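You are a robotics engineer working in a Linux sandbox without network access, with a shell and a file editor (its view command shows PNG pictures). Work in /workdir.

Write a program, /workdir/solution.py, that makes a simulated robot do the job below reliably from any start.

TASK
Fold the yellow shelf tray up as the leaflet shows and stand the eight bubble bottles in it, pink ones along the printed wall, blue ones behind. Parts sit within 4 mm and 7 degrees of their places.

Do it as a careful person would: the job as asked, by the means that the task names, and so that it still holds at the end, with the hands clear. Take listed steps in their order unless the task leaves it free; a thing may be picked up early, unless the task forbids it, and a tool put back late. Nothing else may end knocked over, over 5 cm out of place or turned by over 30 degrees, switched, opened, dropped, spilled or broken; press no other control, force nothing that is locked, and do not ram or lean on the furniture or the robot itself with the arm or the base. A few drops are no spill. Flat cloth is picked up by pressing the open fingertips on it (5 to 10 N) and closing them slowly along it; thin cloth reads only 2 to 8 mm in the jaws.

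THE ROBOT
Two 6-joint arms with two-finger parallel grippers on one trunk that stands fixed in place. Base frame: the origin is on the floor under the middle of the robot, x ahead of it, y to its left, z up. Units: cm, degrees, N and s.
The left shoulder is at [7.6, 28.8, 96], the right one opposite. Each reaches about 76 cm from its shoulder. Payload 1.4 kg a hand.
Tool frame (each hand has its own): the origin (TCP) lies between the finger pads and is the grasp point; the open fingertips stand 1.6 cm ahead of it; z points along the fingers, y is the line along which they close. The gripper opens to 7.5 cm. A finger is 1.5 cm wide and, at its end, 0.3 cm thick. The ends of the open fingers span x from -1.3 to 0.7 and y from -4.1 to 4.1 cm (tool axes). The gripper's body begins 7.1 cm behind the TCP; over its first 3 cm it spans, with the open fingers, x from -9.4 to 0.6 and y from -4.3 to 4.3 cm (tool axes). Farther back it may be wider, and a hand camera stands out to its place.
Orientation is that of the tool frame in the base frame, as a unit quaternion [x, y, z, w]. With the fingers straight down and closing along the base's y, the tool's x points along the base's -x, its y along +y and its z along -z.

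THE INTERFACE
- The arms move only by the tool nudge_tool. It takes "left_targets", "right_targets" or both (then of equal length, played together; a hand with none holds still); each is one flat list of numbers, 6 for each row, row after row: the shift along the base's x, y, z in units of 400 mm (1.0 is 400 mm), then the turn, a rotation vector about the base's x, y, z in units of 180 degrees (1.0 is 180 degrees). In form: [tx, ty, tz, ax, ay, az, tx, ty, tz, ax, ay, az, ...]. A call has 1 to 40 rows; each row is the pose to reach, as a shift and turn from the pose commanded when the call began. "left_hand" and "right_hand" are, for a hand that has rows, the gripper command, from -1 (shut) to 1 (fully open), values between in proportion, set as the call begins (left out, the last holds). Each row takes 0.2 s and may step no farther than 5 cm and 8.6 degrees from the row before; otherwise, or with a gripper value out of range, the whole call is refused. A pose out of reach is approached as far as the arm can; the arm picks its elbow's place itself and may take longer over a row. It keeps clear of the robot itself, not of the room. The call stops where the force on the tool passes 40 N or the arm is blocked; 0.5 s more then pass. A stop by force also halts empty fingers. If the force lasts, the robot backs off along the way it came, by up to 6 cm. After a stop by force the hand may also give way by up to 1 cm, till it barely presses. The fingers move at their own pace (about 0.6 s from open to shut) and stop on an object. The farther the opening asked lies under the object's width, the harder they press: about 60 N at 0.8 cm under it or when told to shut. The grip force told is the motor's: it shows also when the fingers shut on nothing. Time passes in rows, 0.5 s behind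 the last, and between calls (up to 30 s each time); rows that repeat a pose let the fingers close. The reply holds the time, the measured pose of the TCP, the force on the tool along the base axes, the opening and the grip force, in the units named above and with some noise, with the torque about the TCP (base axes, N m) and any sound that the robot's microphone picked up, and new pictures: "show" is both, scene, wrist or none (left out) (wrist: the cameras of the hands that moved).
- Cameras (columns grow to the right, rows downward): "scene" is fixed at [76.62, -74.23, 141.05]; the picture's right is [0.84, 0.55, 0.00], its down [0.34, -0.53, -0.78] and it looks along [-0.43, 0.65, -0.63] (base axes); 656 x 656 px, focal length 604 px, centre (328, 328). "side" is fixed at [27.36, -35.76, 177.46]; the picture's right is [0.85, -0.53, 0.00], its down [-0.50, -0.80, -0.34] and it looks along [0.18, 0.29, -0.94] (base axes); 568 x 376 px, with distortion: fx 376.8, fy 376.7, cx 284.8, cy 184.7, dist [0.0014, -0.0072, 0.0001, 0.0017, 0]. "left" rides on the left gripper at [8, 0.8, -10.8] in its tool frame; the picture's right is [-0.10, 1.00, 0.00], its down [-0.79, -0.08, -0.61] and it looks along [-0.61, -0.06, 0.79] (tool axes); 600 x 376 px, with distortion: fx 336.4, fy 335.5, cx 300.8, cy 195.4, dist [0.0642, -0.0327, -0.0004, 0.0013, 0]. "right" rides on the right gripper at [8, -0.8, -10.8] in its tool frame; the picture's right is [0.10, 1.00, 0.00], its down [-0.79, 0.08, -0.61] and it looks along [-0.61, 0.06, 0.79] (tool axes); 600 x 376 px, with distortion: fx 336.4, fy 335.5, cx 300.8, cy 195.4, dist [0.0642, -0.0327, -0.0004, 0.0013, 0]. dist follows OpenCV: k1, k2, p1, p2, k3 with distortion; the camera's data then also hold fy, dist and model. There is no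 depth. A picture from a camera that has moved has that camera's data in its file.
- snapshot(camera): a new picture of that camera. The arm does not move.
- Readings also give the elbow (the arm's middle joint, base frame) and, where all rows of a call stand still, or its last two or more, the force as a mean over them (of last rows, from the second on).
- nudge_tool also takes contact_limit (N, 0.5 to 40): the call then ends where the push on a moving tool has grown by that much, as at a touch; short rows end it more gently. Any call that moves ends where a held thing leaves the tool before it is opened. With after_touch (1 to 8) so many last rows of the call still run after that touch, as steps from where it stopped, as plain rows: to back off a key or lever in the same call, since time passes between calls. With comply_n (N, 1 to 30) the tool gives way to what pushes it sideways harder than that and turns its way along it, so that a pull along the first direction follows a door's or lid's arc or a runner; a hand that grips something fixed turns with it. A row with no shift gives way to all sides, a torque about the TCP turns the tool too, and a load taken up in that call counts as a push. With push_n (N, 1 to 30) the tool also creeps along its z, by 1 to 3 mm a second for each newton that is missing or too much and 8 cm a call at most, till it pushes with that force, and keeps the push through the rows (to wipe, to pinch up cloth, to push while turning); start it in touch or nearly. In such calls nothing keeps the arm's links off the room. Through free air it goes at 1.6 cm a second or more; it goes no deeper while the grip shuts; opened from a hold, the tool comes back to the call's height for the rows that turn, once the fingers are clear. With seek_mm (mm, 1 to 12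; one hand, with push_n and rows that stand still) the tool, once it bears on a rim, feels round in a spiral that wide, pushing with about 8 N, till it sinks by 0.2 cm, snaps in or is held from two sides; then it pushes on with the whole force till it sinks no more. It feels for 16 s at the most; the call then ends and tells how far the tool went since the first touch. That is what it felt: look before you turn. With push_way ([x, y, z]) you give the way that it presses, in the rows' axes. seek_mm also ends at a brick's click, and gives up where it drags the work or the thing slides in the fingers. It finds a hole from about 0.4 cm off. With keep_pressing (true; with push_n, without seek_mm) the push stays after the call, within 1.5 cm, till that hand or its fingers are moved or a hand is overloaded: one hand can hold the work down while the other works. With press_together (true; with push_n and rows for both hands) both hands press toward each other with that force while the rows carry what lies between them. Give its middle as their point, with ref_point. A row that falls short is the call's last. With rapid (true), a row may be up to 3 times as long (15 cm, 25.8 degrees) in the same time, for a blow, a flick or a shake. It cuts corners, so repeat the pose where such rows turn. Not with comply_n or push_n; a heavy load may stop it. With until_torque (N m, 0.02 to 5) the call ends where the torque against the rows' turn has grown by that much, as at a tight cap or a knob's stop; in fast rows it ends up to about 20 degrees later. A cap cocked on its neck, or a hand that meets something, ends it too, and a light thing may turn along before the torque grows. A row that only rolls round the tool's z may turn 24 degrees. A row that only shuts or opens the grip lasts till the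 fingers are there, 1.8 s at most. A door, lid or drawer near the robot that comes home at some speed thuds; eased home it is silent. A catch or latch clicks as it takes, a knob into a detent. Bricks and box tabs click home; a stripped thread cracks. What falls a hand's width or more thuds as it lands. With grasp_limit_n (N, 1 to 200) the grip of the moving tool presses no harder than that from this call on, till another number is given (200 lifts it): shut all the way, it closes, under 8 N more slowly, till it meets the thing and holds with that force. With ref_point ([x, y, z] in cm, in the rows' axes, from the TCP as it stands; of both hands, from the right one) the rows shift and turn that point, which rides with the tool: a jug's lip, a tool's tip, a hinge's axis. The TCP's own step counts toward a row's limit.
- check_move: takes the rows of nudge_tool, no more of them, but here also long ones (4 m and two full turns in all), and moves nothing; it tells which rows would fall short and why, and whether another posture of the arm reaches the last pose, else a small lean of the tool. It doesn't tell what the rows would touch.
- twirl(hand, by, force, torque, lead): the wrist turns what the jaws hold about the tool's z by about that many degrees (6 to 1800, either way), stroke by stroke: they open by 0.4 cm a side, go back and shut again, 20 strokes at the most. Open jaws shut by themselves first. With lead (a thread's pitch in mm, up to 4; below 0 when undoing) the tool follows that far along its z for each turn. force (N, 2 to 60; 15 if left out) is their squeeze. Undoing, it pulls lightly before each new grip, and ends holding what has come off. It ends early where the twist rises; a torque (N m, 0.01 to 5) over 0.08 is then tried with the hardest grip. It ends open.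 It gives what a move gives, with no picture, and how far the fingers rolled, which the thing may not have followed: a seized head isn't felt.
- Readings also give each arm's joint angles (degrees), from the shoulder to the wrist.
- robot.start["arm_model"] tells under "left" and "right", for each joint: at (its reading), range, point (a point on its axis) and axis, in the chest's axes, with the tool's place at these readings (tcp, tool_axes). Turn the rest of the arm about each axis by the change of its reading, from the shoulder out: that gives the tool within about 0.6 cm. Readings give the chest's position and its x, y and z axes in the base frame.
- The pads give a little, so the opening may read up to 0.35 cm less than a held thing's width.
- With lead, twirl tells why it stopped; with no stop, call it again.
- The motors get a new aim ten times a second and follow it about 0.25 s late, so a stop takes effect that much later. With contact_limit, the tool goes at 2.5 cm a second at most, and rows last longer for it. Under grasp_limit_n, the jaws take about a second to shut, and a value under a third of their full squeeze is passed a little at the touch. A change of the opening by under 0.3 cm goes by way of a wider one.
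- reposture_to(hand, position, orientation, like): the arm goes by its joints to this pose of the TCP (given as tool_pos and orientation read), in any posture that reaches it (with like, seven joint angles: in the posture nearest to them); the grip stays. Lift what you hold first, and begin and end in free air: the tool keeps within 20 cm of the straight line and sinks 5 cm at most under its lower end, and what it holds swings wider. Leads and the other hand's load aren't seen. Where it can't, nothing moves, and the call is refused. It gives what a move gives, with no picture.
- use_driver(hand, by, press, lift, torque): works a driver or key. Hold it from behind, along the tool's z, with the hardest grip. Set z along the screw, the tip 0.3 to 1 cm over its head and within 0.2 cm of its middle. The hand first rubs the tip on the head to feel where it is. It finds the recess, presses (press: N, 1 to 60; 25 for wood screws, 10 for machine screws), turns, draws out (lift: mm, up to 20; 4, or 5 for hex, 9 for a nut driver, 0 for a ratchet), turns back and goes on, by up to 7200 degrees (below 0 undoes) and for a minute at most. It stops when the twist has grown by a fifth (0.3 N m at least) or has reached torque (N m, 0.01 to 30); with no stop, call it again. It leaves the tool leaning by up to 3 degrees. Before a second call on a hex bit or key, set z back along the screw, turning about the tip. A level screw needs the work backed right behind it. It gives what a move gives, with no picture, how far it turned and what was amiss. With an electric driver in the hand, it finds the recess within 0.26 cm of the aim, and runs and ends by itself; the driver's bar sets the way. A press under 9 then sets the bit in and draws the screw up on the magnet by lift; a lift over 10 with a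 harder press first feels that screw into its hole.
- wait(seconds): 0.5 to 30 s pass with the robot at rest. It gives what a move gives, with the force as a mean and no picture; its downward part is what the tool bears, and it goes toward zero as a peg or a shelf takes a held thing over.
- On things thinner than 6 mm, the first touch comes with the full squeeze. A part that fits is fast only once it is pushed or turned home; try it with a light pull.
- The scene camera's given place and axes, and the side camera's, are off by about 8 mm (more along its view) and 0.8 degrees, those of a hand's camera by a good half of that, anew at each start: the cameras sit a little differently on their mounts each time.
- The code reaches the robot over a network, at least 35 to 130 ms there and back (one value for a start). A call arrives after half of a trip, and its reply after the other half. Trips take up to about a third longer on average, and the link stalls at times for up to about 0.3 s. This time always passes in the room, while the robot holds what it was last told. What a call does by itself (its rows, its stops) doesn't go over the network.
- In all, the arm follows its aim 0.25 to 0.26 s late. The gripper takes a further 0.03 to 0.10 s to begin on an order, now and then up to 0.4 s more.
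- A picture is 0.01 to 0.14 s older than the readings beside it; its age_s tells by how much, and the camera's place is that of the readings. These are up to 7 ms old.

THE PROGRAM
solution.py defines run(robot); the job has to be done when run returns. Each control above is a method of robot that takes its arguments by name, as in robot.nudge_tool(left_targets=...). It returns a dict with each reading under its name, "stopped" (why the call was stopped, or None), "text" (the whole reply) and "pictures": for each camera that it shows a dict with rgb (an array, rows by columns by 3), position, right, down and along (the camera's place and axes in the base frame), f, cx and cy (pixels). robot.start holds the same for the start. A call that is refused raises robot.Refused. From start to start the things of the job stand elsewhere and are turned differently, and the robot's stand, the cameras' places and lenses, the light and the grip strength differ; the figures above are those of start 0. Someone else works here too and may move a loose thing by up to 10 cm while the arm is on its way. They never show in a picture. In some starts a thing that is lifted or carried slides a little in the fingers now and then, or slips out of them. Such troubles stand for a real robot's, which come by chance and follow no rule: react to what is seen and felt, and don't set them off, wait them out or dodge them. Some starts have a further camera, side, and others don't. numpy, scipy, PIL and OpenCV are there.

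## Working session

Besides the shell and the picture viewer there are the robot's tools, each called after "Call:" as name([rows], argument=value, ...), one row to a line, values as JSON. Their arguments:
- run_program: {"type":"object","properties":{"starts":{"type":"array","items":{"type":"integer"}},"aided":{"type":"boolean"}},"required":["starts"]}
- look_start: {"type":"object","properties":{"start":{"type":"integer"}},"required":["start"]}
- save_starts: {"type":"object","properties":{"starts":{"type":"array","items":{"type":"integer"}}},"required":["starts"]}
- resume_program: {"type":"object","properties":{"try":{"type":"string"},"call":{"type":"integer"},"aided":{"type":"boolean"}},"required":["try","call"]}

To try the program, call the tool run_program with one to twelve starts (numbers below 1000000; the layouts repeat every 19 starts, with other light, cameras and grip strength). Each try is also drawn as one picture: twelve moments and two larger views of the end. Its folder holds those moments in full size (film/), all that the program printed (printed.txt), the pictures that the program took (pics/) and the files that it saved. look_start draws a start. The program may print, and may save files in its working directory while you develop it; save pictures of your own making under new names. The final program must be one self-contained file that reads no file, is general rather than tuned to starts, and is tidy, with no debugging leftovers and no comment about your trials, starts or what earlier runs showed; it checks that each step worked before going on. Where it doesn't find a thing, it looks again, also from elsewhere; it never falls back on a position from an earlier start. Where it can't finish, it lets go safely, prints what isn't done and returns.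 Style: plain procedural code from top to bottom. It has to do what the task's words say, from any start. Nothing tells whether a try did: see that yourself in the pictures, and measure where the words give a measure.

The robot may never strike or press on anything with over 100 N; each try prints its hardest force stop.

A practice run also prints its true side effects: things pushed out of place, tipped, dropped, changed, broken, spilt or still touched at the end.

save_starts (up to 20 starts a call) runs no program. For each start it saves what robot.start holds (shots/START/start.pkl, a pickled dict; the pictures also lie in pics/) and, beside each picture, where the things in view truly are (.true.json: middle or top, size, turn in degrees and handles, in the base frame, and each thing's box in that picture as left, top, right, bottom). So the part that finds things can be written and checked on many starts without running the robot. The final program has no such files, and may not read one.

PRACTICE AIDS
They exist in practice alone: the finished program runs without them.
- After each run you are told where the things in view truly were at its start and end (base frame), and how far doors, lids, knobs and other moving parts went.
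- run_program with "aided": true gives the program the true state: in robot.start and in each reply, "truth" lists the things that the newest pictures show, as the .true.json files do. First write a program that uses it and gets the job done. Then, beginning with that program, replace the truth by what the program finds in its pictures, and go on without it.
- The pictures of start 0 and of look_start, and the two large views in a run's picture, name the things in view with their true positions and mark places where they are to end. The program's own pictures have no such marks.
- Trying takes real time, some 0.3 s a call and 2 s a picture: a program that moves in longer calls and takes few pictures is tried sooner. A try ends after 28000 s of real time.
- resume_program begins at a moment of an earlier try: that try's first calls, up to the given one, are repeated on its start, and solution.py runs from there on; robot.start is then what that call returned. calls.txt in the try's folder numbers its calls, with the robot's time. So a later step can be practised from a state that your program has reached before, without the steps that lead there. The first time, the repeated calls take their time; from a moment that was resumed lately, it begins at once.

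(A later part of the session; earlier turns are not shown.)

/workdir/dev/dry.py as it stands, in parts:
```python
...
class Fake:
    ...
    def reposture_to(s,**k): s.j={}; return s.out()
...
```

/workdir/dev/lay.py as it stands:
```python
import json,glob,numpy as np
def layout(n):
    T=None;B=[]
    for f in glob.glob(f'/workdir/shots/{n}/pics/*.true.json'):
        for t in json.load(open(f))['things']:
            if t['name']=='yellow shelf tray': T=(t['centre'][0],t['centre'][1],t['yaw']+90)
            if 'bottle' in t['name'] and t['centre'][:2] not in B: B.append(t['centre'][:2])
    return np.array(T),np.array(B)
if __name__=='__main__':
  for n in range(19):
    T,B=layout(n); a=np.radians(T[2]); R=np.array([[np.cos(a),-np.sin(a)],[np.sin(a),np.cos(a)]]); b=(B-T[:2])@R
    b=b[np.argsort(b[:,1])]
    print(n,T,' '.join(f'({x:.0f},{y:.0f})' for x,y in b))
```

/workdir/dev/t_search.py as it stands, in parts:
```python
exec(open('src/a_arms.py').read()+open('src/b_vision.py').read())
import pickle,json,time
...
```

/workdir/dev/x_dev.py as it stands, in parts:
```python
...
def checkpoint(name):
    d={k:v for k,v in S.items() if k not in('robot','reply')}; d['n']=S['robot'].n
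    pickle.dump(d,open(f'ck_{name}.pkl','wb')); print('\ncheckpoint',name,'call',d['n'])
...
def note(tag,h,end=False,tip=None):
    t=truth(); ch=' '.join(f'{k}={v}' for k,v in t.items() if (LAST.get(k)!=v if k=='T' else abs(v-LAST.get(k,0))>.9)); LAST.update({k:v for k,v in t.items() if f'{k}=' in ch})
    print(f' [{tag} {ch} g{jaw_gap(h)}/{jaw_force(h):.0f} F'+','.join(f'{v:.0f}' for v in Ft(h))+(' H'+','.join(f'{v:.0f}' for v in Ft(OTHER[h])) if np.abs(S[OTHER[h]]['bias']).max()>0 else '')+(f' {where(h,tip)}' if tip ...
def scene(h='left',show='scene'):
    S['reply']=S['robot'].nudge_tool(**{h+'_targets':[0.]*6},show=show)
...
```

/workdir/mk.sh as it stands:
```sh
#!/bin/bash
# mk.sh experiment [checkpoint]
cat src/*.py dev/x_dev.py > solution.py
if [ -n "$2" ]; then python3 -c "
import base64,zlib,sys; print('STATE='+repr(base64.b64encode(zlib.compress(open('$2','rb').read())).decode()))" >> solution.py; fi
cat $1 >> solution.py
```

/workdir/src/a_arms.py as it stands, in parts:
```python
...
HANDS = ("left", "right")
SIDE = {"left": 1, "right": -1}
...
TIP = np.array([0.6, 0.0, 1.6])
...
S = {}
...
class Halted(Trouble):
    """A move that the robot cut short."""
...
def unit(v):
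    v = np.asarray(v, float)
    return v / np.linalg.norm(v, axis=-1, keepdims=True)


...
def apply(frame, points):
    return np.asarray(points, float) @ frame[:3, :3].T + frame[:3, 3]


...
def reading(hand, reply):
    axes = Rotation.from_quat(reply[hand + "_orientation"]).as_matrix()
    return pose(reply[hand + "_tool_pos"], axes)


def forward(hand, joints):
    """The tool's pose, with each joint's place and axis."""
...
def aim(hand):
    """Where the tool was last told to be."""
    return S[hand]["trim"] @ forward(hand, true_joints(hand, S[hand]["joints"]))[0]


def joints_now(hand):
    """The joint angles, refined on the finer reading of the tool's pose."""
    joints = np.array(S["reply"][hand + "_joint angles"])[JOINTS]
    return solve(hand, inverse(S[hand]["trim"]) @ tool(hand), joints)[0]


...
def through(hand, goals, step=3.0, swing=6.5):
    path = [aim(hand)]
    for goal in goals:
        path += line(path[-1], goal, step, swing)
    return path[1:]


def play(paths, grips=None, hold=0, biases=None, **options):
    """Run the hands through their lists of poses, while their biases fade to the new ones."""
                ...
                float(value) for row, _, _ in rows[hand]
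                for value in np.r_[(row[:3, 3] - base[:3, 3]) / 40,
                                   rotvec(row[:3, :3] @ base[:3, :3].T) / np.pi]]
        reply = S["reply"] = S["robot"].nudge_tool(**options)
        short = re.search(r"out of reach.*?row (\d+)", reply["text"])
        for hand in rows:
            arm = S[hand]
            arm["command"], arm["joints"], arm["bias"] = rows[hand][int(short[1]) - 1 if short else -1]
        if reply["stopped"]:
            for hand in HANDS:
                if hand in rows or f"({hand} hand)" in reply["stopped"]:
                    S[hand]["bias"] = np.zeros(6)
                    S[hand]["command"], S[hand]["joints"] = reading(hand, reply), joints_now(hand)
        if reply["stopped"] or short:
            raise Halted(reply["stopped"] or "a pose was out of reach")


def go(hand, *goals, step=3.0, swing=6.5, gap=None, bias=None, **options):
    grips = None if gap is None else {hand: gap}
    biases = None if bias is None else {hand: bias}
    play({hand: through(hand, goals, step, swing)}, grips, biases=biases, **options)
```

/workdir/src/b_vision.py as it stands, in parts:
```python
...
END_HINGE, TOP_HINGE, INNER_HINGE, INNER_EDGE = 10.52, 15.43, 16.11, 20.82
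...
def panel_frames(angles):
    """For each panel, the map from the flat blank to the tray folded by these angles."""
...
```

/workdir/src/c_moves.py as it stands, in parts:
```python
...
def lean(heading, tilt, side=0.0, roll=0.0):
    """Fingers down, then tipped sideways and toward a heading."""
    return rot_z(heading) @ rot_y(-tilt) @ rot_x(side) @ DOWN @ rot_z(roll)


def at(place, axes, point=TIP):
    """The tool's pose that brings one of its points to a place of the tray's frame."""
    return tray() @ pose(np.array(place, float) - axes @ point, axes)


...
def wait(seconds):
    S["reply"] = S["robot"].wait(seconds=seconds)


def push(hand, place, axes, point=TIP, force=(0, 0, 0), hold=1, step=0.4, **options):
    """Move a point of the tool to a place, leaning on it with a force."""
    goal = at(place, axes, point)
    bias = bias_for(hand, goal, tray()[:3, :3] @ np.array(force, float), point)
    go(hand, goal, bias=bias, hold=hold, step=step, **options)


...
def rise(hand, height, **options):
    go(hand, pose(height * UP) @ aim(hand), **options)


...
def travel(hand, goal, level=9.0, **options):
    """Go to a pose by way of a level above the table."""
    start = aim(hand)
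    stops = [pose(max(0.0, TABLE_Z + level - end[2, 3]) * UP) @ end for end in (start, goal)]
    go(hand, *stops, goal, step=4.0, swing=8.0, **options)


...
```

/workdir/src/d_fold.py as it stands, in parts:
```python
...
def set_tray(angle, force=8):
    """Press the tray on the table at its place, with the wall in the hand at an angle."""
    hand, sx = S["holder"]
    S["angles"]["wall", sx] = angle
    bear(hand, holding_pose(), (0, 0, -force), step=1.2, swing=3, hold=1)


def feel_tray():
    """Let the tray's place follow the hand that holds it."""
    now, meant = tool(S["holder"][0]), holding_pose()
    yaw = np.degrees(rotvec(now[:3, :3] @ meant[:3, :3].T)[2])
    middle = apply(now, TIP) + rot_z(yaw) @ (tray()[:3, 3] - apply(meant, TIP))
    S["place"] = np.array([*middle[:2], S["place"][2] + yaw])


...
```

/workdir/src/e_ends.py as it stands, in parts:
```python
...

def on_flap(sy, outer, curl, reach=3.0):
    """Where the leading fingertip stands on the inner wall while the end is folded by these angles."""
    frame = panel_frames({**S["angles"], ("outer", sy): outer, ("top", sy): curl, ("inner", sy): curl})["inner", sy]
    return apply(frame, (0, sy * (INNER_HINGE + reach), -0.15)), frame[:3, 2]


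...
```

```bash
cd /workdir && cat dev/x_dev.py dev/x_common.py dev/e34.py dev/e33.py dev/e32.py dev/e30.py dev/e25.py
```

```text
import pickle, base64, zlib
np.set_printoptions(suppress=True,precision=2,linewidth=200)
class Counting:
    def __init__(s,r,n=0): s.r=r; s.n=n; s.start=r.start; s.Refused=r.Refused
    def __getattr__(s,k):
        f=getattr(s.r,k)
        def g(*a,**kw):
            s.n+=1; out=f(*a,**kw)
            if out.get('stopped'): print('\n  STOP call',s.n,out['stopped'])
            if 'out of reach' in out['text']: print('\n  SHORT call',s.n,[l for l in out['text'].split('\n') if 'out of reach' in l])
            if 'heard' in out['text']: print('\n  SOUND call',s.n,[l for l in out['text'].split('\n') if 'heard' in l])
            return out
        return g
def checkpoint(name):
    d={k:v for k,v in S.items() if k not in('robot','reply')}; d['n']=S['robot'].n
    pickle.dump(d,open(f'ck_{name}.pkl','wb')); print('\ncheckpoint',name,'call',d['n'])
def restore(robot):
    S.update(pickle.loads(zlib.decompress(base64.b64decode(STATE)))); S['robot']=Counting(robot,S['n']); S['reply']=robot.start
    for h in HANDS: S[h].setdefault('bias',np.zeros(6))
def truth(r=None):
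    r=r or S['reply']; o={}
    for t in r.get('truth',[]):
        if 'yellow' in t['name']:
            n=''.join(w[0] for w in t['name'].split()[3:])
            o[n or 'T']=t['now'] if n else (t['centre'],t['yaw'],t['tilt'])
    return o
KEYS={'fw':('wall',-1),'bw':('wall',1),'lfe':('ear',-1,1),'rfe':('ear',-1,-1),'lbe':('ear',1,1),'rbe':('ear',1,-1),'low':('outer',1),'row':('outer',-1),'lwt':('top',1),'rwt':('top',-1),'liw':('inner',1),'riw':('inner',-1)}
LAST={}
def Ft(h): return np.array(S['reply'][h+'_force'])@tray()[:3,:3]
def note(tag,h,end=False,tip=None):
    t=truth(); ch=' '.join(f'{k}={v}' for k,v in t.items() if (LAST.get(k)!=v if k=='T' else abs(v-LAST.get(k,0))>.9)); LAST.update({k:v for k,v in t.items() if f'{k}=' in ch})
    print(f' [{tag} {ch} g{jaw_gap(h)}/{jaw_force(h):.0f} F'+','.join(f'{v:.0f}' for v in Ft(h))+(' H'+','.join(f'{v:.0f}' for v in Ft(OTHER[h])) if np.abs(S[OTHER[h]]['bias']).max()>0 else '')+(f' {where(h,tip)}' if tip is not None else '')+']',end='\n' if end else '')
def scene(h='left',show='scene'):
    S['reply']=S['robot'].nudge_tool(**{h+'_targets':[0.]*6},show=show)
OFF=np.array([.13,.96,1.1])
def tlook():
    scene(); t=truth()
    if 'T' in t: S['place']=np.array([*t['T'][0][:2],t['T'][1]+90])+OFF
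    for k,v in t.items():
        if k!='T': S['angles'][KEYS[k]]=v
_track=track; NAME={v:k for k,v in KEYS.items()}
def track(views,spans=None):
    import copy
    if 'robot' not in S: return _track(views,spans)
    st=copy.deepcopy({k:v for k,v in S.items() if k not in('robot','reply')}); sup=_track(views,spans); t=truth()
    pickle.dump(([{k:v for k,v in w.items() if k not in('light','yellow','card','covered')} for w in views],st,spans,{**LAST,**t}),open(f"v_{S['robot'].n}.pkl",'wb'))
    print(f"\n look{S['robot'].n} {sup:.2f}",S['place'],('d',S['place']-[*t['T'][0][:2],t['T'][1]+90]) [1] if 'T' in t else '',' '.join(f"{NAME[k]}={v:.0f}/{t.get(NAME[k],'')}" for k,v in S['angles'].items() if k in (spans or {}) or abs(v-t.get(NAME[k],v))>4))
    return sup
def guard(f):
    def run(robot):
        try: f(robot)
        except Trouble as e: print('TROUBLE',e)
    return run
def keep(name,views):
    pickle.dump((views,{k:v for k,v in S.items() if k not in('robot','reply')},truth()),open(f'v_{name}.pkl','wb'))

import pickle, base64, zlib
np.set_printoptions(suppress=True,precision=2,linewidth=200)
class Counting:
    def __init__(s,r,n=0): s.r=r; s.n=n; s.start=r.start; s.Refused=r.Refused
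    def __getattr__(s,k):
        f=getattr(s.r,k)
        def g(*a,**kw):
            s.n+=1; out=f(*a,**kw)
            if out.get('stopped'): print('  STOP call',s.n,out['stopped'])
            if 'out of reach' in out['text']: print('  SHORT call',s.n,[l for l in out['text'].split('\n') if 'out of reach' in l])
            if 'sound' in out['text'] or 'heard' in out['text']: print('  SOUND call',s.n,[l for l in out['text'].split('\n') if 'sound' in l or 'heard' in l])
            return out
        return g
def checkpoint(name):
    d={k:v for k,v in S.items() if k not in('robot','reply')}; d['n']=S['robot'].n
    pickle.dump(d,open(f'ck_{name}.pkl','wb')); print('checkpoint',name,'call',d['n'])
def restore(robot):
    S.update(pickle.loads(zlib.decompress(base64.b64decode(STATE)))); S['robot']=Counting(robot,S['n']); S['reply']=robot.start
    for h in HANDS: S[h].setdefault('bias',np.zeros(6))
def T(): return tray_frame(S['place'])
def lean(az,tilt,roll=0,side=0): return rot_z(az)@rot_y(-tilt)@rot_x(side)@DOWN@rot_z(roll)
def at(p,R,tip=TIP):
    return T()@pose(np.array(p,float)-R@tip,R)
def tip_in_tray(h,tip=TIP): return apply(inverse(T())@tool(h),tip)
def truth(r=None):
    r=r or S['reply']; o={}
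    for t in r.get('truth',[]):
        if 'yellow' in t['name']:
            n=''.join(w[0] for w in t['name'].split()[3:])
            o[n or 'T']=t['now'] if n else (t['centre'],t['yaw'],t['tilt'])
    return o
def say(tag,h,tip=TIP):
    r=S['reply']; print(S['robot'].n,tag,h[0],'tip',tip_in_tray(h,tip),'F',(np.array(r[h+'_force'])@T()[:3,:3]).round(0),'g',r[h+'_finger_gap'],r[h+'_grasp_force'],' '.join(f'{k}={v}' for k,v in truth().items() if (abs(v)>.4 if k!='T' else S.get('lastT')!=v)))
    S['lastT']=truth().get('T',S.get('lastT'))
def azim(h,p):
    w=apply(T(),p); return np.degrees(np.arctan2(w[1]-30*SIDE[h],w[0]-6))-S['place'][2]
def park(h): return pose((27,36*SIDE[h],97),rot_y(-15)@DOWN)
def survey(robot):
    S['robot']=Counting(robot); S['reply']=robot.start; load_arms(robot.start)
    V=[make_view(p) for p in robot.start['pictures'].values()]
    S['place'],sc=search_blank(V,[v['pose'] for v in V])
    play({h:through(h,[park(h)],4.5,8) for h in HANDS},{h:7.5 for h in HANDS})
    sight=[]; flat=dict.fromkeys(FOLDS,0.)
    for h in HANDS:
        s=SIDE[h]; views=[]
        for p,da,tilt,roll in [((3,0,17),0,12,0),((2,2*s,9),0,15,-45*s),((0,0,8),0,25,30*s),((0,2*s,16),0,15,0)]:
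            az=azim(h,p)
            while room(h,at(p,lean(az,tilt,roll)))<4: tilt+=3
            go(h,at(p,lean(az,tilt,roll)),step=4.5,swing=8,hold=1); views.append(snap(h))
        go(h,park(h),step=4.5,swing=8)
        S[h]['mount'],n=fit_mount(views); print(h,'mount',S[h]['mount'][:3,3],n)
        for v in views:
            cam=hand_camera(v)
            if v is views[0]: pl,_=search_blank([v],[cam]); cam=T()@inverse(tray_frame(pl))@cam; c0=cam@inverse(hand_camera(v))
            cam,m=fit_camera(v,c0@hand_camera(v),S['place'],flat,(25,15,8,4,3))
            e=outline_misfit(v,inverse(cam)@T(),flat,m); print(len(e),np.median(np.abs(e)).round(2),end='; ')
            sight.append((v,inverse(T())@cam))
    print('rms',calibrate(sight),S['place'],S['left']['offsets'],S['right']['offsets'])
def camtip(h,angles=None):
    v=snap(h); cam,m=fit_camera(v,S[h]['trim']@hand_camera(v),S['place'],angles or S['angles'],(8,4,3))
    t=apply(inverse(T())@cam@inverse(S[h]['mount']),TIP); print('  camtip',h[0],t,'model',tip_in_tray(h),len(m[0])); return t
def check(h,*goals):
    base=S[h]['command']; rows=[]; j=S[h]['joints']
    for g in goals:
        j,miss=solve(h,g,j); row=forward(h,j)[0]
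        rows+=[float(v) for v in np.r_[(row[:3,3]-base[:3,3])/40,rotvec(row[:3,:3]@base[:3,:3].T)/np.pi]]
    return S['robot'].check_move(**{h+'_targets':rows})
def jac(h,q,tip=np.zeros(3)):
    t,P,A=forward(h,true_joints(h,q)); return np.cross(A,apply(t,tip)-P).T/100
def qnow(h):
    q=np.array(S['reply'][h+'_joint angles'])[JOINTS]; return q
KP=np.array([400,420,420,13,12,10.])
def loaded(h,goal,F,tip=TIP):
    q,_=solve(h,goal,S[h]['joints']); dq=np.degrees(jac(h,q,tip).T@(T()[:3,:3]@np.array(F,float))/KP)
    return forward(h,true_joints(h,q+dq))[0]
def lowest(R,gap=0,which=0):
    """lowest corner of the finger ends (tool coords); which=+-1 picks one finger"""
    c=np.array([(x,s*(gap/2+y),1.6) for x in (-.5,.6) for s in ((which,) if which else (1,-1)) for y in (0,.2)])
    return c[np.argmin(c@R[2])]

def about(p,axis,deg):
    W=turn(axis,deg); p=np.array(p,float); return T()@pose(p-W@p,W)@inverse(T())
def scene(h='left'):
    S['reply']=S['robot'].nudge_tool(**{h+'_targets':[0.]*6},show='scene')
def Ft(h): return np.array(S['reply'][h+'_force'])@T()[:3,:3]
def retruth(h='left'):
    t=truth()
    if 'T' not in t: scene(h); t=truth()
    if 'T' in t: S['place']=np.array([*t['T'][0][:2],t['T'][1]+90])
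def hold(h,p,R,F=22,gap=0,tip=TIP):
    go(h,at((*p,7),R,tip),at((*p,1.2),R,tip),gap=gap); return go(h,loaded(h,at((*p,.3),R,tip),(0,0,-F),tip),step=.5,hold=1)
def up(h,dz=7,**k): return go(h,pose((0,0,dz))@aim(h),**k)
MID=np.array([.6,0,1.6])
def cop(h,axis):
    r=S['reply']; F=Ft(h); tq=np.array(r[h+'_torque'])@T()[:3,:3]
    tq=tq-np.cross((inverse(T())@tool(h))[:3,:3]@MID/100,F); return 100*tq@axis/max(F[2],3)
def seat(h,c,R0,axis,d,press,want=(-2.3,.5),mid=-1):
    for i in range(9):
        go(h,loaded(h,at(c,turn(axis,d)@R0,MID),(0,0,-press),MID),step=.4,swing=4,hold=2); x=cop(h,axis)
        if want[0]<x<want[1]: break
        d+=np.clip((x-mid)*.2,-.8,.8)
    return d
def grip(h): return S['reply'][h+'_finger_gap'],S['reply'][h+'_grasp_force']
def check2(paths):
    kw={}
    for h,goals in paths.items():
        base=S[h]['command']; rows=[]; j=S[h]['joints']
        for g in goals:
            j,miss=solve(h,g,j); row=forward(h,j)[0]
            rows+=[float(v) for v in np.r_[(row[:3,3]-base[:3,3])/40,rotvec(row[:3,:3]@base[:3,:3].T)/np.pi]]
        kw[h+'_targets']=rows
    return S['robot'].r.check_move(**kw)

LOG=[]
def log(h):
    r=S['reply']; LOG.append((h,S[h]['joints']+S[h]['bias'],joints_now(h),np.array(r[h+'_force']),np.array(r[h+'_torque'])))
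    pickle.dump(LOG,open('log.pkl','wb'))
def load(h,goal,F,tip=TIP):
    q,_=solve(h,inverse(S[h]['trim'])@goal,S[h]['joints']); return np.degrees(jac(h,q,tip).T@(T()[:3,:3]@np.array(F,float))/KP)
def press(h,R,tip,F,z=None,**k):
    p=tip_in_tray(h,tip)
    if z is not None: p[2]=z
    g=at(p,R,tip); out=go(h,g,bias=load(h,g,F,tip),**k); log(h); return out
def follow(h,g,gain=.7,lead=0,**k):
    b=S[h]['bias']+gain*(S[h]['joints']-joints_now(h)); out=go(h,g,bias=b,**k); log(h); return out
def wait(s): S['reply']=S['robot'].wait(seconds=s)
def hold(h,p,R,F=30,gap=0,tip=TIP):
    go(h,at((*p,9),R,tip),at((*p,1.2),R,tip),gap=gap,grasp_limit_n=200)
    g=at((*p,.2),R,tip); go(h,g,bias=load(h,g,(0,0,-12),tip),step=.4)
    for i in range(2): press(h,R,tip,(0,0,-F),hold=1)
    S['holder']=(h,R,tip,F)
def both(h,g,F,tip,share=.6,**k):
    o,R,t,P=S['holder']; go_=at(tip_in_tray(o,t),R,t)
    return play({h:through(h,[g],.3,3),o:through(o,[go_])},biases={h:load(h,g,F,tip),o:load(o,go_,(-share*F[0],-share*F[1],-P),t)},**k)
def sync(h,goal=None):
    goal=aim(h) if goal is None else goal
    q,_=solve(h,inverse(S[h]['trim'])@goal,S[h]['joints']); c=forward(h,q)[0]
    S['reply']=S['robot'].reposture_to(hand=h,position=[float(v) for v in c[:3,3]],orientation=[float(v) for v in Rotation.from_matrix(c[:3,:3]).as_quat()],like=[float(v) for v in np.insert(q,2,0)])
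    S[h].update(command=c,joints=q,bias=np.zeros(6))
def diff(h):
    r=reading(h,S['reply']); c=S[h]['command']; return (r[:3,3]-c[:3,3]).round(2),np.degrees(rotvec(r[:3,:3]@c[:3,:3].T)).round(1)

def load(h,goal,F,tip=TIP): return bias_for(h,goal,T()[:3,:3]@np.array(F,float),tip)
def press(h,R,tip,F,shift=(0,0,0),hold=1,**k):
    g=at(tip_in_tray(h,tip)+shift,R,tip); go(h,g,bias=load(h,g,F,tip),hold=hold,**k)
def push(h,p,R,tip,F,hold=1,step=.4,**k):
    g=at(p,R,tip); go(h,g,bias=load(h,g,F,tip),hold=hold,step=step,**k)
def hold(h,p,R,F=(0,0,-16),gap=0,tip=TIP):
    go(h,at((*p,9),R,tip),at((*p,1.2),R,tip),gap=gap,grasp_limit_n=200)
    push(h,(*p,.3),R,tip,(0,0,-9)); press(h,R,tip,F)
def guard(f):
    def run(robot):
        try: f(robot)
        except Trouble as e: print('TROUBLE',e)
    return run
def full(h,tag,n=3):
    o={}
    for cam,show in (('left','wrist'),('right','wrist'),('left','scene'))[:n]: scene(cam,show); o.update(truth())
    print(tag,{k:v for k,v in o.items() if k[0]!='l'},jaw_gap(h),jaw_force(h),Ft(h).round(0),where(h))
@guard
def run(robot):
    restore(robot); hand='right'; sy=-1; ax=lean(0,10)
    push(hand,(0.3,sy*9.9,3.2),ax,gap=1.5,hold=3)
    push(hand,(0.3,sy*10.1,3.2),ax,force=(0,2,0),gap=0,grasp_limit_n=8,hold=8)
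    for z,f in ((2.0,18),(1.2,22),(0.7,22)):
        push(hand,(0.3,sy*10.1,z),ax,force=(0,2,-f),hold=3); note(z,hand,tip=TIP)
    wait(5); full(hand,'held')
    press(hand,ax,TIP,(0,0,0),gap=2.5, hold=3); rise(hand, 6); full(hand,'off')
    ax=lean(0,10,0,-90); ax=lean(0,10)
    for x in (3,-3):
        travel(hand,at((x,sy*10.05,6.2),ax),level=7,gap=0,grasp_limit_n=200)
        push(hand,(x,sy*10.05,5.2),ax,force=(0,0,-14),hold=3); full(hand,'press'); wait(5); rise(hand,2); full(hand,'off')
    inspect(hand); print(S['angles']); checkpoint('end1')
@guard
def run(robot):
    restore(robot); S['angles']['wall',-1]=83; note_grasp(); S['place']=S['place']+[0,4,0]; set_tray(83,3); set_tray(83); inspect('right')
    roll_end('right'); stand_by('right'); snap('right'); scene(); note('e','left'); checkpoint('end')
@guard
def run(robot):
    restore(robot)
    travel('right',rest_pose('right')); print([round(room('left',tipped(-1,a,1))) for a in (0,30,45,60,75,90)])
    crease_end(-1); S['angles'].update({('top',-1):5,('inner',-1):5}); inspect('right',{('outer',-1):(0,70)}); scene(); note('e','left'); checkpoint('crease')
@guard
def run(robot):
    restore(robot); tlook(); S['angles']={k:(v if v>5 else 0) for k,v in S['angles'].items()}
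    inspect('right'); take_wall('left',-1)
    S['place']=np.array([43,0,0.]); set_tray(82,force=3); drop_wall()
    for h in ('left','right'):
        for sx in (1,-1):
            if 'holder' in S: drop_wall()
            inspect(h); take_wall(OTHER[h],sx); set_tray(82); inspect(h)
            fold_ear(h,sx); inspect(h,{('ear',sx,SIDE[h]):(-5,150)})
        checkpoint('ears'+h)
@guard
def run(robot):
    restore(robot); scene()
    raise_wall('right',-1,(38,5,-8)); checkpoint('fw')
    raise_wall('right',1); checkpoint('walls')
```

View /workdir/start0/pics/000_scene.png

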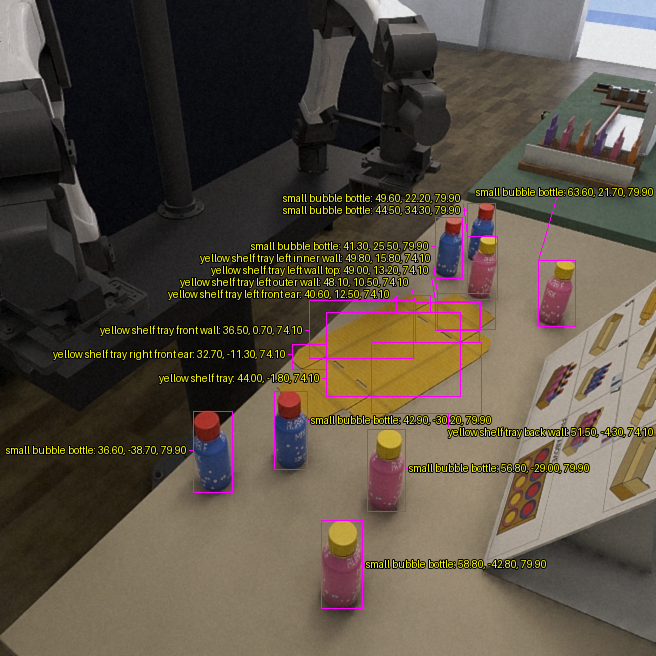

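```bash
cd /workdir && ls runs | tail -5; cat runs/074_start12/printed.txt; tail -5 runs/074_start12/calls.txt | cut -c1-400; cat runs/073_start12/printed.txt; python3 dev/lay.py
```

```text
070_start12
071_start12
072_start12
073_start12
074_start12

  STOP call 282 stopped in row 5 (right hand): the held thing left the tool; the commanded pose is now the measured one
TROUBLE stopped in row 5 (right hand): the held thing left the tool; the commanded pose is now the measured one
278 520.2 s nudge_tool
279 521.5 s nudge_tool
280 522.9 s nudge_tool
281 524.8 s nudge_tool
282 526.3 s nudge_tool
open {'T': ([43.2, 3.4, 74.2], -93.0, 0), 'rwt': 64.5, 'riw': 99.2, 'row': 88.6, 'rfe': 89.4, 'rbe': 89.2, 'fw': 91.7} 1.55 2.7 [1. 2. 0.] [ 0.   -9.89  3.02]
clamp {'T': ([43.3, 3.4, 74.2], -93.0, 0), 'rwt': 66.2, 'riw': 113.6, 'row': 90.2, 'rfe': 89.6, 'rbe': 89.7, 'fw': 91.8} 0.89 21.0 [-4. -1. -3.] [ 0.02 -9.99  3.05]
2.6 {'T': ([43.3, 3.4, 74.1], -93.0, 0), 'rwt': 65.6, 'riw': 114.2, 'row': 90.2, 'rfe': 89.7, 'rbe': 89.7, 'fw': 91.6} 0.89 20.7 [-3. -3. 16.] [  0.08 -10.03   2.98]
2.0 {'T': ([43.3, 3.4, 74.1], -93.0, 0), 'rwt': 75.6, 'riw': 104.6, 'row': 89.8, 'rfe': 89.5, 'rbe': 89.5, 'fw': 91.5} 0.89 21.5 [-1. -2. 23.] [ 0.09 -9.98  2.53]

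  SOUND call 298 ['heard: click, click']
1.4 {'T': ([43.3, 3.4, 74.1], -93.0, 0), 'riw': 100.2, 'row': 89.6, 'rwt': 80.3, 'rfe': 89.5, 'rbe': 89.4, 'fw': 91.5} 0.89 22.2 [-2. -1. 23.] [ 0.19 -9.9   1.75]
 [off T=([43.3, 3.4, 74.1], -93.0, 0) rwt=78.7 fw=91.6 riw=100.3 lfe=90.9 row=89.5 rbe=89.6 rfe=89.5 lbe=96.7 g2.52/0 F-1,-0,-1 H0,0,8]
0 [ 44.   -1.8 -18. ] (4,-37) (27,-34) (8,-27) (21,-22) (-2,25) (-11,25) (11,28) (-11,34)
1 [ 44.5  -2.1 -19. ] (12,-40) (4,-35) (13,-29) (25,-25) (-14,16) (0,30) (-15,32) (8,37)
2 [ 36.9   9.8 -11. ] (-2,-45) (5,-42) (-2,-34) (12,-29) (-15,14) (8,19) (1,31) (-17,35)
3 [48.2 -2.2 13. ] (-4,-48) (-15,-40) (-18,-32) (4,-27) (-8,19) (23,26) (1,27) (-2,36)
4 [48.9  7.8 25. ] (-23,-40) (-9,-40) (-10,-29) (-20,-21) (18,16) (25,22) (1,31) (10,41)
5 [31.8  4.7 -9. ] (-2,-47) (25,-39) (2,-36) (9,-32) (-13,12) (7,27) (-7,27) (10,36)
6 [41.6 -8.6 -4. ] (-7,-36) (5,-35) (7,-25) (-9,-22) (-1,32) (-10,32) (13,34) (-13,40)
7 [37.9 13.  24. ] (-8,-47) (-25,-33) (-6,-31) (-17,-26) (20,23) (-1,25) (5,30) (13,37)
8 [46.4  6.6 31. ] (-21,-39) (-29,-34) (-11,-27) (-28,-17) (16,10) (13,22) (1,28) (13,36)
9 [48.9  0.3 14. ] (-10,-36) (-17,-34) (6,-30) (-13,-21) (20,30) (-6,31) (-1,38) (24,38)
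10 [49.1  4.1  4. ] (4,-49) (-16,-45) (1,-37) (-10,-35) (7,18) (-11,22) (-8,31) (15,37)
11 [ 43.7  -1.5 -15. ] (6,-45) (-3,-35) (23,-34) (20,-23) (-16,17) (-8,22) (-20,27) (-7,29)
12 [41.3  5.9 -6. ] (-0,-44) (20,-35) (6,-31) (-5,-29) (-6,26) (-14,30) (-13,37) (11,41)
13 [36.8  2.6 -7. ] (-1,-40) (-9,-35) (7,-34) (-10,-26) (-18,24) (-9,24) (4,29) (-17,38)
14 [36.7  7.4 12. ] (-14,-38) (7,-28) (-8,-28) (-16,-25) (19,19) (2,27) (-2,35) (25,37)
15 [50.7 -2.4 -7. ] (-9,-45) (8,-40) (-10,-32) (6,-29) (-18,21) (-1,26) (9,30) (-15,33)
16 [ 36.7  -2.9 -24. ] (13,-39) (20,-36) (8,-28) (18,-22) (-16,23) (2,23) (-12,31) (-20,36)
17 [ 51.9 -10.3   1. ] (-6,-42) (10,-37) (-11,-28) (-3,-28) (9,24) (-9,30) (-7,37) (-13,42)
18 [ 37.7 -10.1  21. ] (-21,-38) (-5,-31) (10,-29) (-13,-27) (21,21) (11,28) (25,34) (10,39)
```

```bash
cd /workdir && python3 - <<'E'
import re
p='src/a_arms.py'; s=open(p).read()
old=s[s.index('        if reply["stopped"]:\n            for hand in HANDS:'):s.index('def go(hand')]
new='''        if reply["stopped"]:
            halted = [hand for hand in HANDS if hand in rows or f"({hand} hand)" in reply["stopped"]]
            for hand in halted:
                S[hand].update(bias=np.zeros(6), command=reading(hand, reply), adrift=True)
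                S[hand]["joints"] = joints_now(hand)
            if "left the tool" in reply["stopped"] and not any(S[hand].get("holds") for hand in halted):
                rest = {hand: through(hand, path[-1:], 0.5, 3) for hand, path in paths.items()}
                return play(rest, None, hold, biases, **options)
        if reply["stopped"] or short:
            raise Halted(reply["stopped"] or "a pose was out of reach")


def resync(hand):
    """After a stop the robot's aim is known only roughly: in free air, give it an absolute one."""
    arm = S[hand]
    command = forward(hand, arm["joints"])[0]
    S["reply"] = S["robot"].reposture_to(
        hand=hand, position=command[:3, 3].tolist(), like=np.insert(arm["joints"], 2, 0).tolist(),
        orientation=Rotation.from_matrix(command[:3, :3]).as_quat().tolist())
    arm.update(command=command, bias=np.zeros(6), adrift=False)


'''
s=s.replace(old,new); open(p,'w').write(s)
p='src/c_moves.py'; s=open(p).read()
s=s.replace('''    go(hand, *stops, goal, step=4.0, swing=8.0, **options)
''','''    if S[hand].get("adrift"):
        go(hand, stops[0])
        resync(hand)
    go(hand, *stops, goal, step=4.0, swing=8.0, **options)
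''')
open(p,'w').write(s)
E
cp runs/072_start12/ck_pre.pkl . 2>/dev/null; ./mk.sh dev/e34.py runs/072_start12/ck_pre.pkl; ls runs/072_start12 | head -20
```

```text
calls.txt
ck_end.pkl
ck_pre.pkl
film
film.png
pics
printed.txt
solution.py
v_269.pkl
```

Call:
resume_program(try="072_start12", call=281, aided=true)

```text
start 12: the program ran to its end; ended at 577 s after 36 calls; force stops 0; side effects: shelf tray front is still touched; picture: runs/075_start12/film.png
truly, at the start (base frame, cm): yellow shelf tray middle [41.3, 5.9, 74.1], turned -96.0 degrees; small bubble bottle middle [30.9, 36.8, 79.9], turned -14.0 degrees; small bubble bottle middle [32.9, -22.4, 79.9], turned -9.0 degrees; small bubble bottle middle [32.3, 43.9, 79.9], turned 5.0 degrees; small bubble bottle middle [36.4, -37.4, 79.9], turned 78.0 degrees; small bubble bottle middle [43.8, -26.0, 79.9], turned 88.0 degrees; small bubble bottle middle [38.5, 32.4, 79.9], turned 24.0 degrees; small bubble bottle middle [57.7, -31.5, 79.9], turned -5.0 degrees; small bubble bottle middle [56.7, 45.2, 79.9], turned 160.0 degrees; yellow shelf tray left front ear middle [35.0, 19.3, 74.1], turned to -0.0 degrees (shut 90.0, open 0.0); yellow shelf tray right front ear middle [32.2, -5.7, 74.1], turned to 0.0 degrees (shut 90.0, open 0.0); yellow shelf tray right inner wall middle [39.2, -12.5, 74.1], turned to -0.0 degrees (shut 90.0, open 0.0); yellow shelf tray right wall top middle [39.5, -9.8, 74.1], turned to -0.0 degrees (shut 90.0, open 0.0); yellow shelf tray left outer wall middle [42.8, 18.9, 74.1], turned to 0.0 degrees (shut 90.0, open 0.0); yellow shelf tray left wall top middle [43.1, 21.6, 74.1], turned to -0.0 degrees (shut 90.0, open 0.0); yellow shelf tray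 right outer wall middle [39.8, -7.0, 74.1], turned to 0.0 degrees (shut 90.0, open 0.0)
truly, at the end (base frame, cm): yellow shelf tray middle [43.3, 3.4, 74.2], turned -93.0 degrees; small bubble bottle middle [30.9, 36.8, 79.9], turned -14.0 degrees; small bubble bottle middle [32.9, -22.4, 79.9], turned -9.0 degrees; small bubble bottle middle [32.3, 43.9, 79.9], turned 5.0 degrees; small bubble bottle middle [36.4, -37.4, 79.9], turned 78.0 degrees; small bubble bottle middle [43.8, -26.0, 79.9], turned 87.0 degrees; small bubble bottle middle [38.5, 32.4, 79.9], turned 24.0 degrees; small bubble bottle middle [57.7, -31.5, 79.9], turned -5.0 degrees; small bubble bottle middle [56.7, 45.2, 79.9], turned 160.0 degrees; yellow shelf tray front wall middle [37.9, 3.7, 76.6], turned to 91.7 degrees (shut 90.0, open 0.0); yellow shelf tray left front ear middle [40.8, 13.7, 76.4], turned to 90.9 degrees (shut 90.0, open 0.0); yellow shelf tray left back ear middle [47.2, 13.1, 76.8], turned to 96.7 degrees (shut 90.0, open 0.0); yellow shelf tray left outer wall middle [43.9, 16.4, 74.2], turned to 0.4 degrees (shut 90.0, open 0.0); yellow shelf tray right inner wall middle [42.7, -8.5, 79.4], turned to 64.6 degrees (shut 90.0, open 0.0); yellow shelf tray back wall middle [49.1, 3.1, 76.6], turned to 81.8 degrees (shut 90.0, open 0.0); yellow shelf tray right wall top middle [42.5, -10.6, 77.9], turned to 41.9 degrees (shut 90.0, open 0.0)
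truly, parts that move: yellow shelf tray left front ear turns from 90 (shut) to 0 (open) degrees: -0 at the start, -0 to 91 on the way, 90.9 at the end; yellow shelf tray right front ear turns from 90 (shut) to 0 (open) degrees: 0 at the start, 0 to 89.7 on the way, 87.6 at the end; yellow shelf tray right inner wall turns from 90 (shut) to 0 (open) degrees: -0 at the start, -0 to 114.6 on the way, 64.6 at the end; yellow shelf tray right wall top turns from 90 (shut) to 0 (open) degrees: -0 at the start, -0 to 76.4 on the way, 41.9 at the end; yellow shelf tray left outer wall turns from 90 (shut) to 0 (open) degrees: 0 at the start, 0 to 0.5 on the way, 0.4 at the end; yellow shelf tray left wall top turns from 90 (shut) to 0 (open) degrees: -0 at the start, -0 to -0 on the way, -0 at the end; yellow shelf tray right outer wall turns from 90 (shut) to 0 (open) degrees: 0 at the start, 0 to 90.2 on the way, 44.2 at the end; yellow shelf tray right back ear turns from 90 (shut) to 0 (open) degrees: 89.1 at the start, 88.3 to 89.7 on the way, 88.4 at the end
 [2.0 T=([43.2, 3.4, 74.1], -93.0, 0) rwt=68.2 riw=111.8 row=90.1 rfe=89.6 rbe=89.6 fw=91.6 lfe=91.0 g0.89/21 F-1,-1,24 H-0,-1,8 [ 0.08 -9.98  2.44]] [1.2  g0.89/22 F-1,-1,23 H-0,-0,8 [ 0.22 -9.97  1.47]] [0.7  g0.89/21 F-1,-1,23 H-0,-0,9 [ 0.2  -9.93  0.95]]held {'T': ([43.2, 3.4, 74.1], -93.0, 0), 'row': 90.0, 'riw': 111.0, 'rwt': 69.0, 'rfe': 89.5, 'rbe': 89.5, 'fw': 91.6} 0.89 20.6 [-1. -1. 22.] [ 0.21 -9.93  0.87]
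off {'T': ([43.3, 3.4, 74.2], -93.0, 0), 'riw': 64.7, 'fw': 91.6, 'rwt': 41.9, 'rbe': 88.8, 'row': 51.6, 'rfe': 87.9} 2.48 0.0 [ 0. -0. -1.] [ 0.29 -9.91  6.69]
press {'T': ([43.3, 3.4, 74.1], -93.0, 0), 'riw': 73.9, 'rbe': 88.7, 'fw': 91.6, 'rwt': 47.3, 'row': 48.4, 'rfe': 87.7} 0.0 44.8 [ 0.  0. 12.] [  2.9  -10.23   5.1 ]
off {'T': ([43.3, 3.4, 74.2], -93.0, 0), 'riw': 64.7, 'fw': 91.7, 'rbe': 88.8, 'rwt': 41.9, 'row': 47.8, 'rfe': 87.7} 0.0 44.7 [ 0.  0. -1.] [  3.01 -10.07   6.83]
press {'T': ([43.3, 3.4, 74.1], -93.0, 0), 'riw': 74.5, 'rfe': 87.5, 'fw': 91.7, 'rwt': 47.9, 'row': 44.1, 'rbe': 88.4} 0.0 45.0 [ 1.  1. 10.] [ -3.19 -10.43   5.06]
off {'T': ([43.3, 3.4, 74.2], -93.0, 0), 'fw': 91.7, 'riw': 64.6, 'rfe': 87.6, 'rwt': 41.9, 'row': 44.2, 'rbe': 88.4} 0.0 44.7 [ 1.  0. -1.] [ -2.96 -10.2    7.07]

 look317 0.43 [43.04  4.37 -1.49] [-0.26  0.97  1.51] rwt=3/41.9 riw=3/64.6
{('wall', 1): np.float64(80.99353079821167), ('ear', 1, 1): np.float64(97.98504679182734), ('ear', 1, -1): np.float64(97.37675857757509), ('wall', -1): np.float64(88.90881731198228), ('ear', -1, 1): np.float64(94.44943542430406), ('ear', -1, -1): np.float64(85.95638796591669), ('outer', 1): np.float64(0.0), ('top', 1): np.float64(0.0), ('inner', 1): np.float64(0.0), ('outer', -1): np.float64(23.813392893264748), ('top', -1): np.float64(3.1509570714654505), ('inner', -1): np.float64(3.098879212079095)}

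checkpoint end1 call 317
```

```bash
cd /workdir; cat runs/072_start12/printed.txt | tr ']' '\n' | cut -c1-200 | tail -40; ls runs/005_start12/pics runs/073_start12/pics runs/075_start12/pics; cat dev/mont.py
```

```text
 look269 0.90 [43.04  4.04 -2.15
 [-0.06  0.84  0.85
 
 [88,62 T=([43.1, 3.4, 74.1
, -93.0, 0) rwt=65.1 riw=51.3 row=90.4 rfe=89.8 rbe=101.9 fw=91.9 lfe=91.0 g3.81/1 F-1,-0,9 H-1,-1,9
 [90,70 rwt=76.1 riw=57.6 row=86.8 rbe=88.7 g3.03/2 F-1,2,3 H0,1,10
 [90,78 riw=79.4 row=88.1 g2.07/0 F-2,-1,2 H-2,1,9

checkpoint pre call 281
 [1.6 riw=100.4 row=89.4 rwt=66.9 g1.63/2 F-0,-2,2 H-2,1,9 [-0.02 -9.6   1.77


 [1.25 riw=109.0 rwt=69.4 rbe=89.8 g1.04/3 F1,-0,2 H-1,0,10 [ 0.16 -9.84  1.09


 [0.93 riw=110.3 g0.96/4 F-3,-3,4 H-0,1,8 [ 0.22 -9.89  0.99


 [0.6  g0.89/32 F-2,-2,9 H0,0,8 [ 0.32 -9.97  1.04


 [0.95 rwt=68.4 g1.0/2 F-2,-2,2 H-0,-0,8 [ 0.27 -9.77  0.72


 [off T=([43.2, 3.4, 74.2
, -93.0, 0) riw=64.8 rwt=41.9 rbe=88.8 row=51.9 rfe=88.0 g2.52/0 F0,-1,-0 H1,-0,7

 [e T=([43.2, 3.4, 74.1
, -93.0, 0) lbe=96.7 bw=81.8 g0.22/58 F-1,-0,8

checkpoint end call 291
runs/005_start12/pics:
000_left.json
000_left.png
000_right.json
000_right.png
000_scene.json
000_scene.png
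000_side.json
000_side.png
003_left.json
003_left.png
006_left.json
006_left.png
009_left.json
009_left.png
011_left.json
011_left.png
015_right.json
015_right.png
018_right.json
018_right.png
020_right.json
020_right.png
023_right.json
023_right.png
027_left.json
027_left.png
035_left.json
035_left.png
038_right.json
038_right.png
044_right.json
044_right.png

runs/073_start12/pics:
336_right.json
336_right.png
338_left.json
338_left.png
339_right.json
339_right.png
340_scene.json
340_scene.png
342_left.json
342_left.png
343_right.json
343_right.png
344_scene.json
344_scene.png
346_left.json
346_left.png
347_right.json
347_right.png
348_scene.json
348_scene.png
350_left.json
350_left.png
351_right.json
351_right.png
352_scene.json
352_scene.png
354_left.json
354_left.png
355_right.json
355_right.png
356_scene.json
356_scene.png

runs/075_start12/pics:
337_right.json
337_right.png
344_left.json
344_left.png
345_right.json
345_right.png
346_scene.json
346_scene.png
349_left.json
349_left.png
350_right.json
350_right.png
351_scene.json
351_scene.png
354_left.json
354_left.png
355_right.json
355_right.png
356_scene.json
356_scene.png
359_left.json
359_left.png
360_right.json
360_right.png
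361_scene.json
361_scene.png
364_left.json
364_left.png
365_right.json
365_right.png
366_scene.json
366_scene.png
369_left.json
369_left.png
370_right.json
370_right.png
371_scene.json
371_scene.png
373_right.json
373_right.png
import sys,cv2,glob,os,numpy as np
if os.path.exists('/workdir/pics/a.png'): os.remove('/workdir/pics/a.png')
# mont.py scale cols file[:x,y,w,h] ...
sc=float(sys.argv[1]); cols=int(sys.argv[2]); ims=[]
for f,c in [(f,a.split(':')[1:]) for a in sys.argv[3:] for f in sorted(glob.glob(a.split(':')[0]))]:
    im=cv2.imread(f)
    if c: x,y,w,h=map(int,c[0].split(',')); im=im[y:y+h,x:x+w]
    k=sc*(float(c[1]) if len(c)>1 else 1)
    im=cv2.resize((255*(im/255.)**.75).astype('u1'),None,fx=k,fy=k,interpolation=cv2.INTER_CUBIC if k>1 else cv2.INTER_AREA)
    cv2.putText(im,f.split('/')[-1][:-4],(3,14),0,.5,(0,255,0),1); ims.append(im)
H=max(i.shape[0] for i in ims); W=max(i.shape[1] for i in ims)
ims=[np.pad(i,((0,H-i.shape[0]),(0,W-i.shape[1]),(0,0))) for i in ims]
while len(ims)%cols: ims.append(ims[0]*0)
cv2.imwrite('/workdir/pics/a.png',np.vstack([np.hstack(ims[i:i+cols]) for i in range(0,len(ims),cols)]))
```

```bash
cd /workdir && python3 dev/mont.py 1.0 2 runs/005_start12/pics/006_left.png runs/073_start12/pics/346_left.png runs/073_start12/pics/355_right.png runs/075_start12/pics/344_left.png
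```

```text
(no output)
```

View /workdir/pics/a.png

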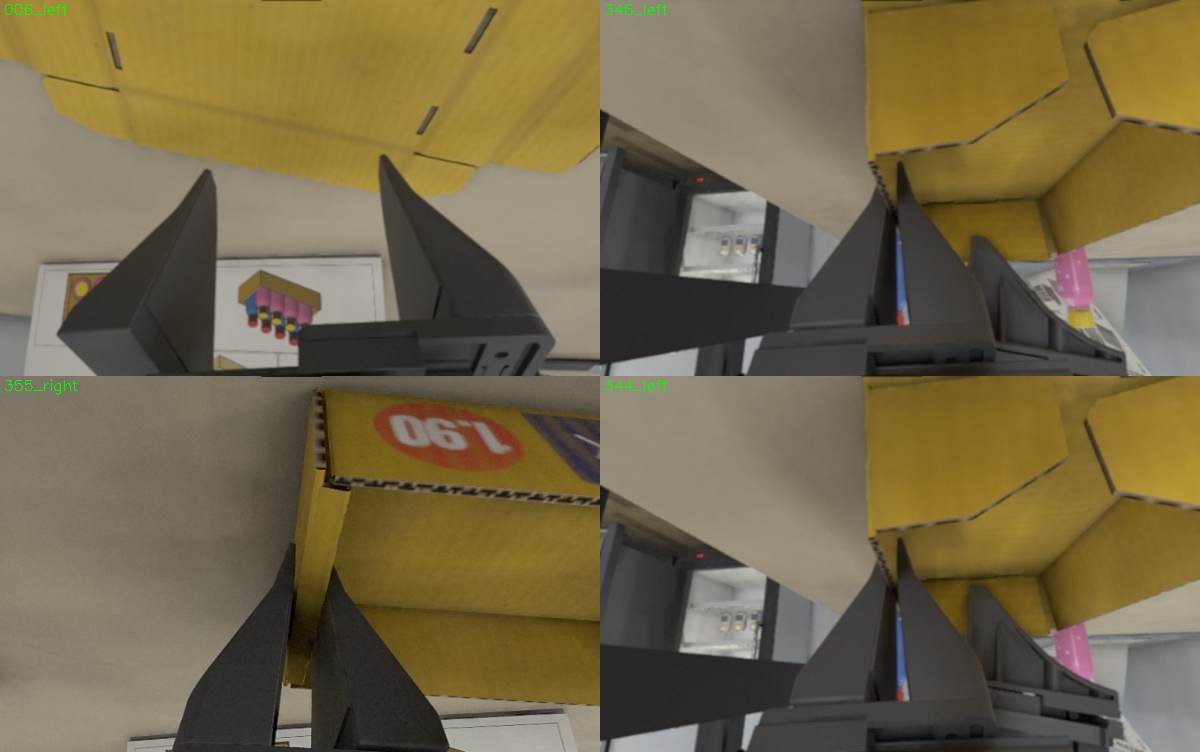

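```bash
cd /workdir && python3 - <<'E'
p='src/e_ends.py'; s=open(p).read()
s=s[:s.index('def on_flap')]+'''def on_flap(sy, outer, top, inner, reach):
    """Where the leading fingertip stands on the inner wall while the end is folded so, and the way it pushes."""
    frame = panel_frames({**S["angles"], ("outer", sy): outer, ("top", sy): top, ("inner", sy): inner})["inner", sy]
    return apply(frame, (0, sy * (INNER_HINGE + reach), -0.1)), frame[:3, 2]


def curl(hand, stages):
    """Lead the end flap over with one finger while the other follows outside the wall."""
    sy = SIDE[hand]
    for outer, top, inner, reach, gap, side, force in stages:
        feel_tray()
        place, way = on_flap(sy, outer, top, inner, reach)
        way = unit([0, min(sy * way[1], -0.25) * sy, way[2]])
        point = np.array([0.3, -sy * gap / 2, 1.6])
        push(hand, place, lean(0, 10, -side * sy), point, force * way, step=0.5, gap=gap, hold=2, show='wrist')
        note(f'{outer},{top},{inner}', hand, tip=point)


def roll_end(hand):
    sy = SIDE[hand]
    set_tray(89, force=10)
    travel(hand, at((0, sy * 21.5, 2.0), lean(0, 10, -15 * sy)), level=8, gap=0, grasp_limit_n=200)
    curl(hand, ((40, 6, 6, 3, 0, 15, 2), (55, 12, 12, 2.5, 0, 15, 2), (72, 16, 13, 1.5, 1.4, 20, 2), (88, 22, 15, 0.9, 1.4, 25, 3),
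                (90, 45, 20, 0.7, 1.4, 30, 5), (90, 70, 28, 0.55, 1.4, 30, 8), (90, 96, 36, 0.45, 1.4, 30, 13)))
    wait(7); scene(hand, 'wrist'); note('set', hand, True)
    checkpoint('top')
    curl(hand, ((90, 84, 45, 2.2, 2.7, 22, 4), (90, 80, 65, 3.0, 2.8, 10, 3), (90, 80, 78, 3.2, 2.1, 0, 3)))
    checkpoint('pre')
    for gap, z, force in ((1.2, 1.8, 2), (1.1, 1.0, 8)):
        push(hand, (0.3, sy * 9.8, z), lean(0, 10, 6 * sy), np.array([0.3, -sy * gap / 2, 1.6]), (0, 0, -force), gap=gap, hold=3, show='wrist')
        note(gap, hand, True, tip=TIP)
    go(hand, aim(hand), gap=2.5, hold=3); rise(hand, 6, show='wrist'); note('off', hand, True)
'''
open(p,'w').write(s)
E
./mk.sh dev/e33.py runs/069_start12/ck_crease.pkl
```

```text
(no output)
```

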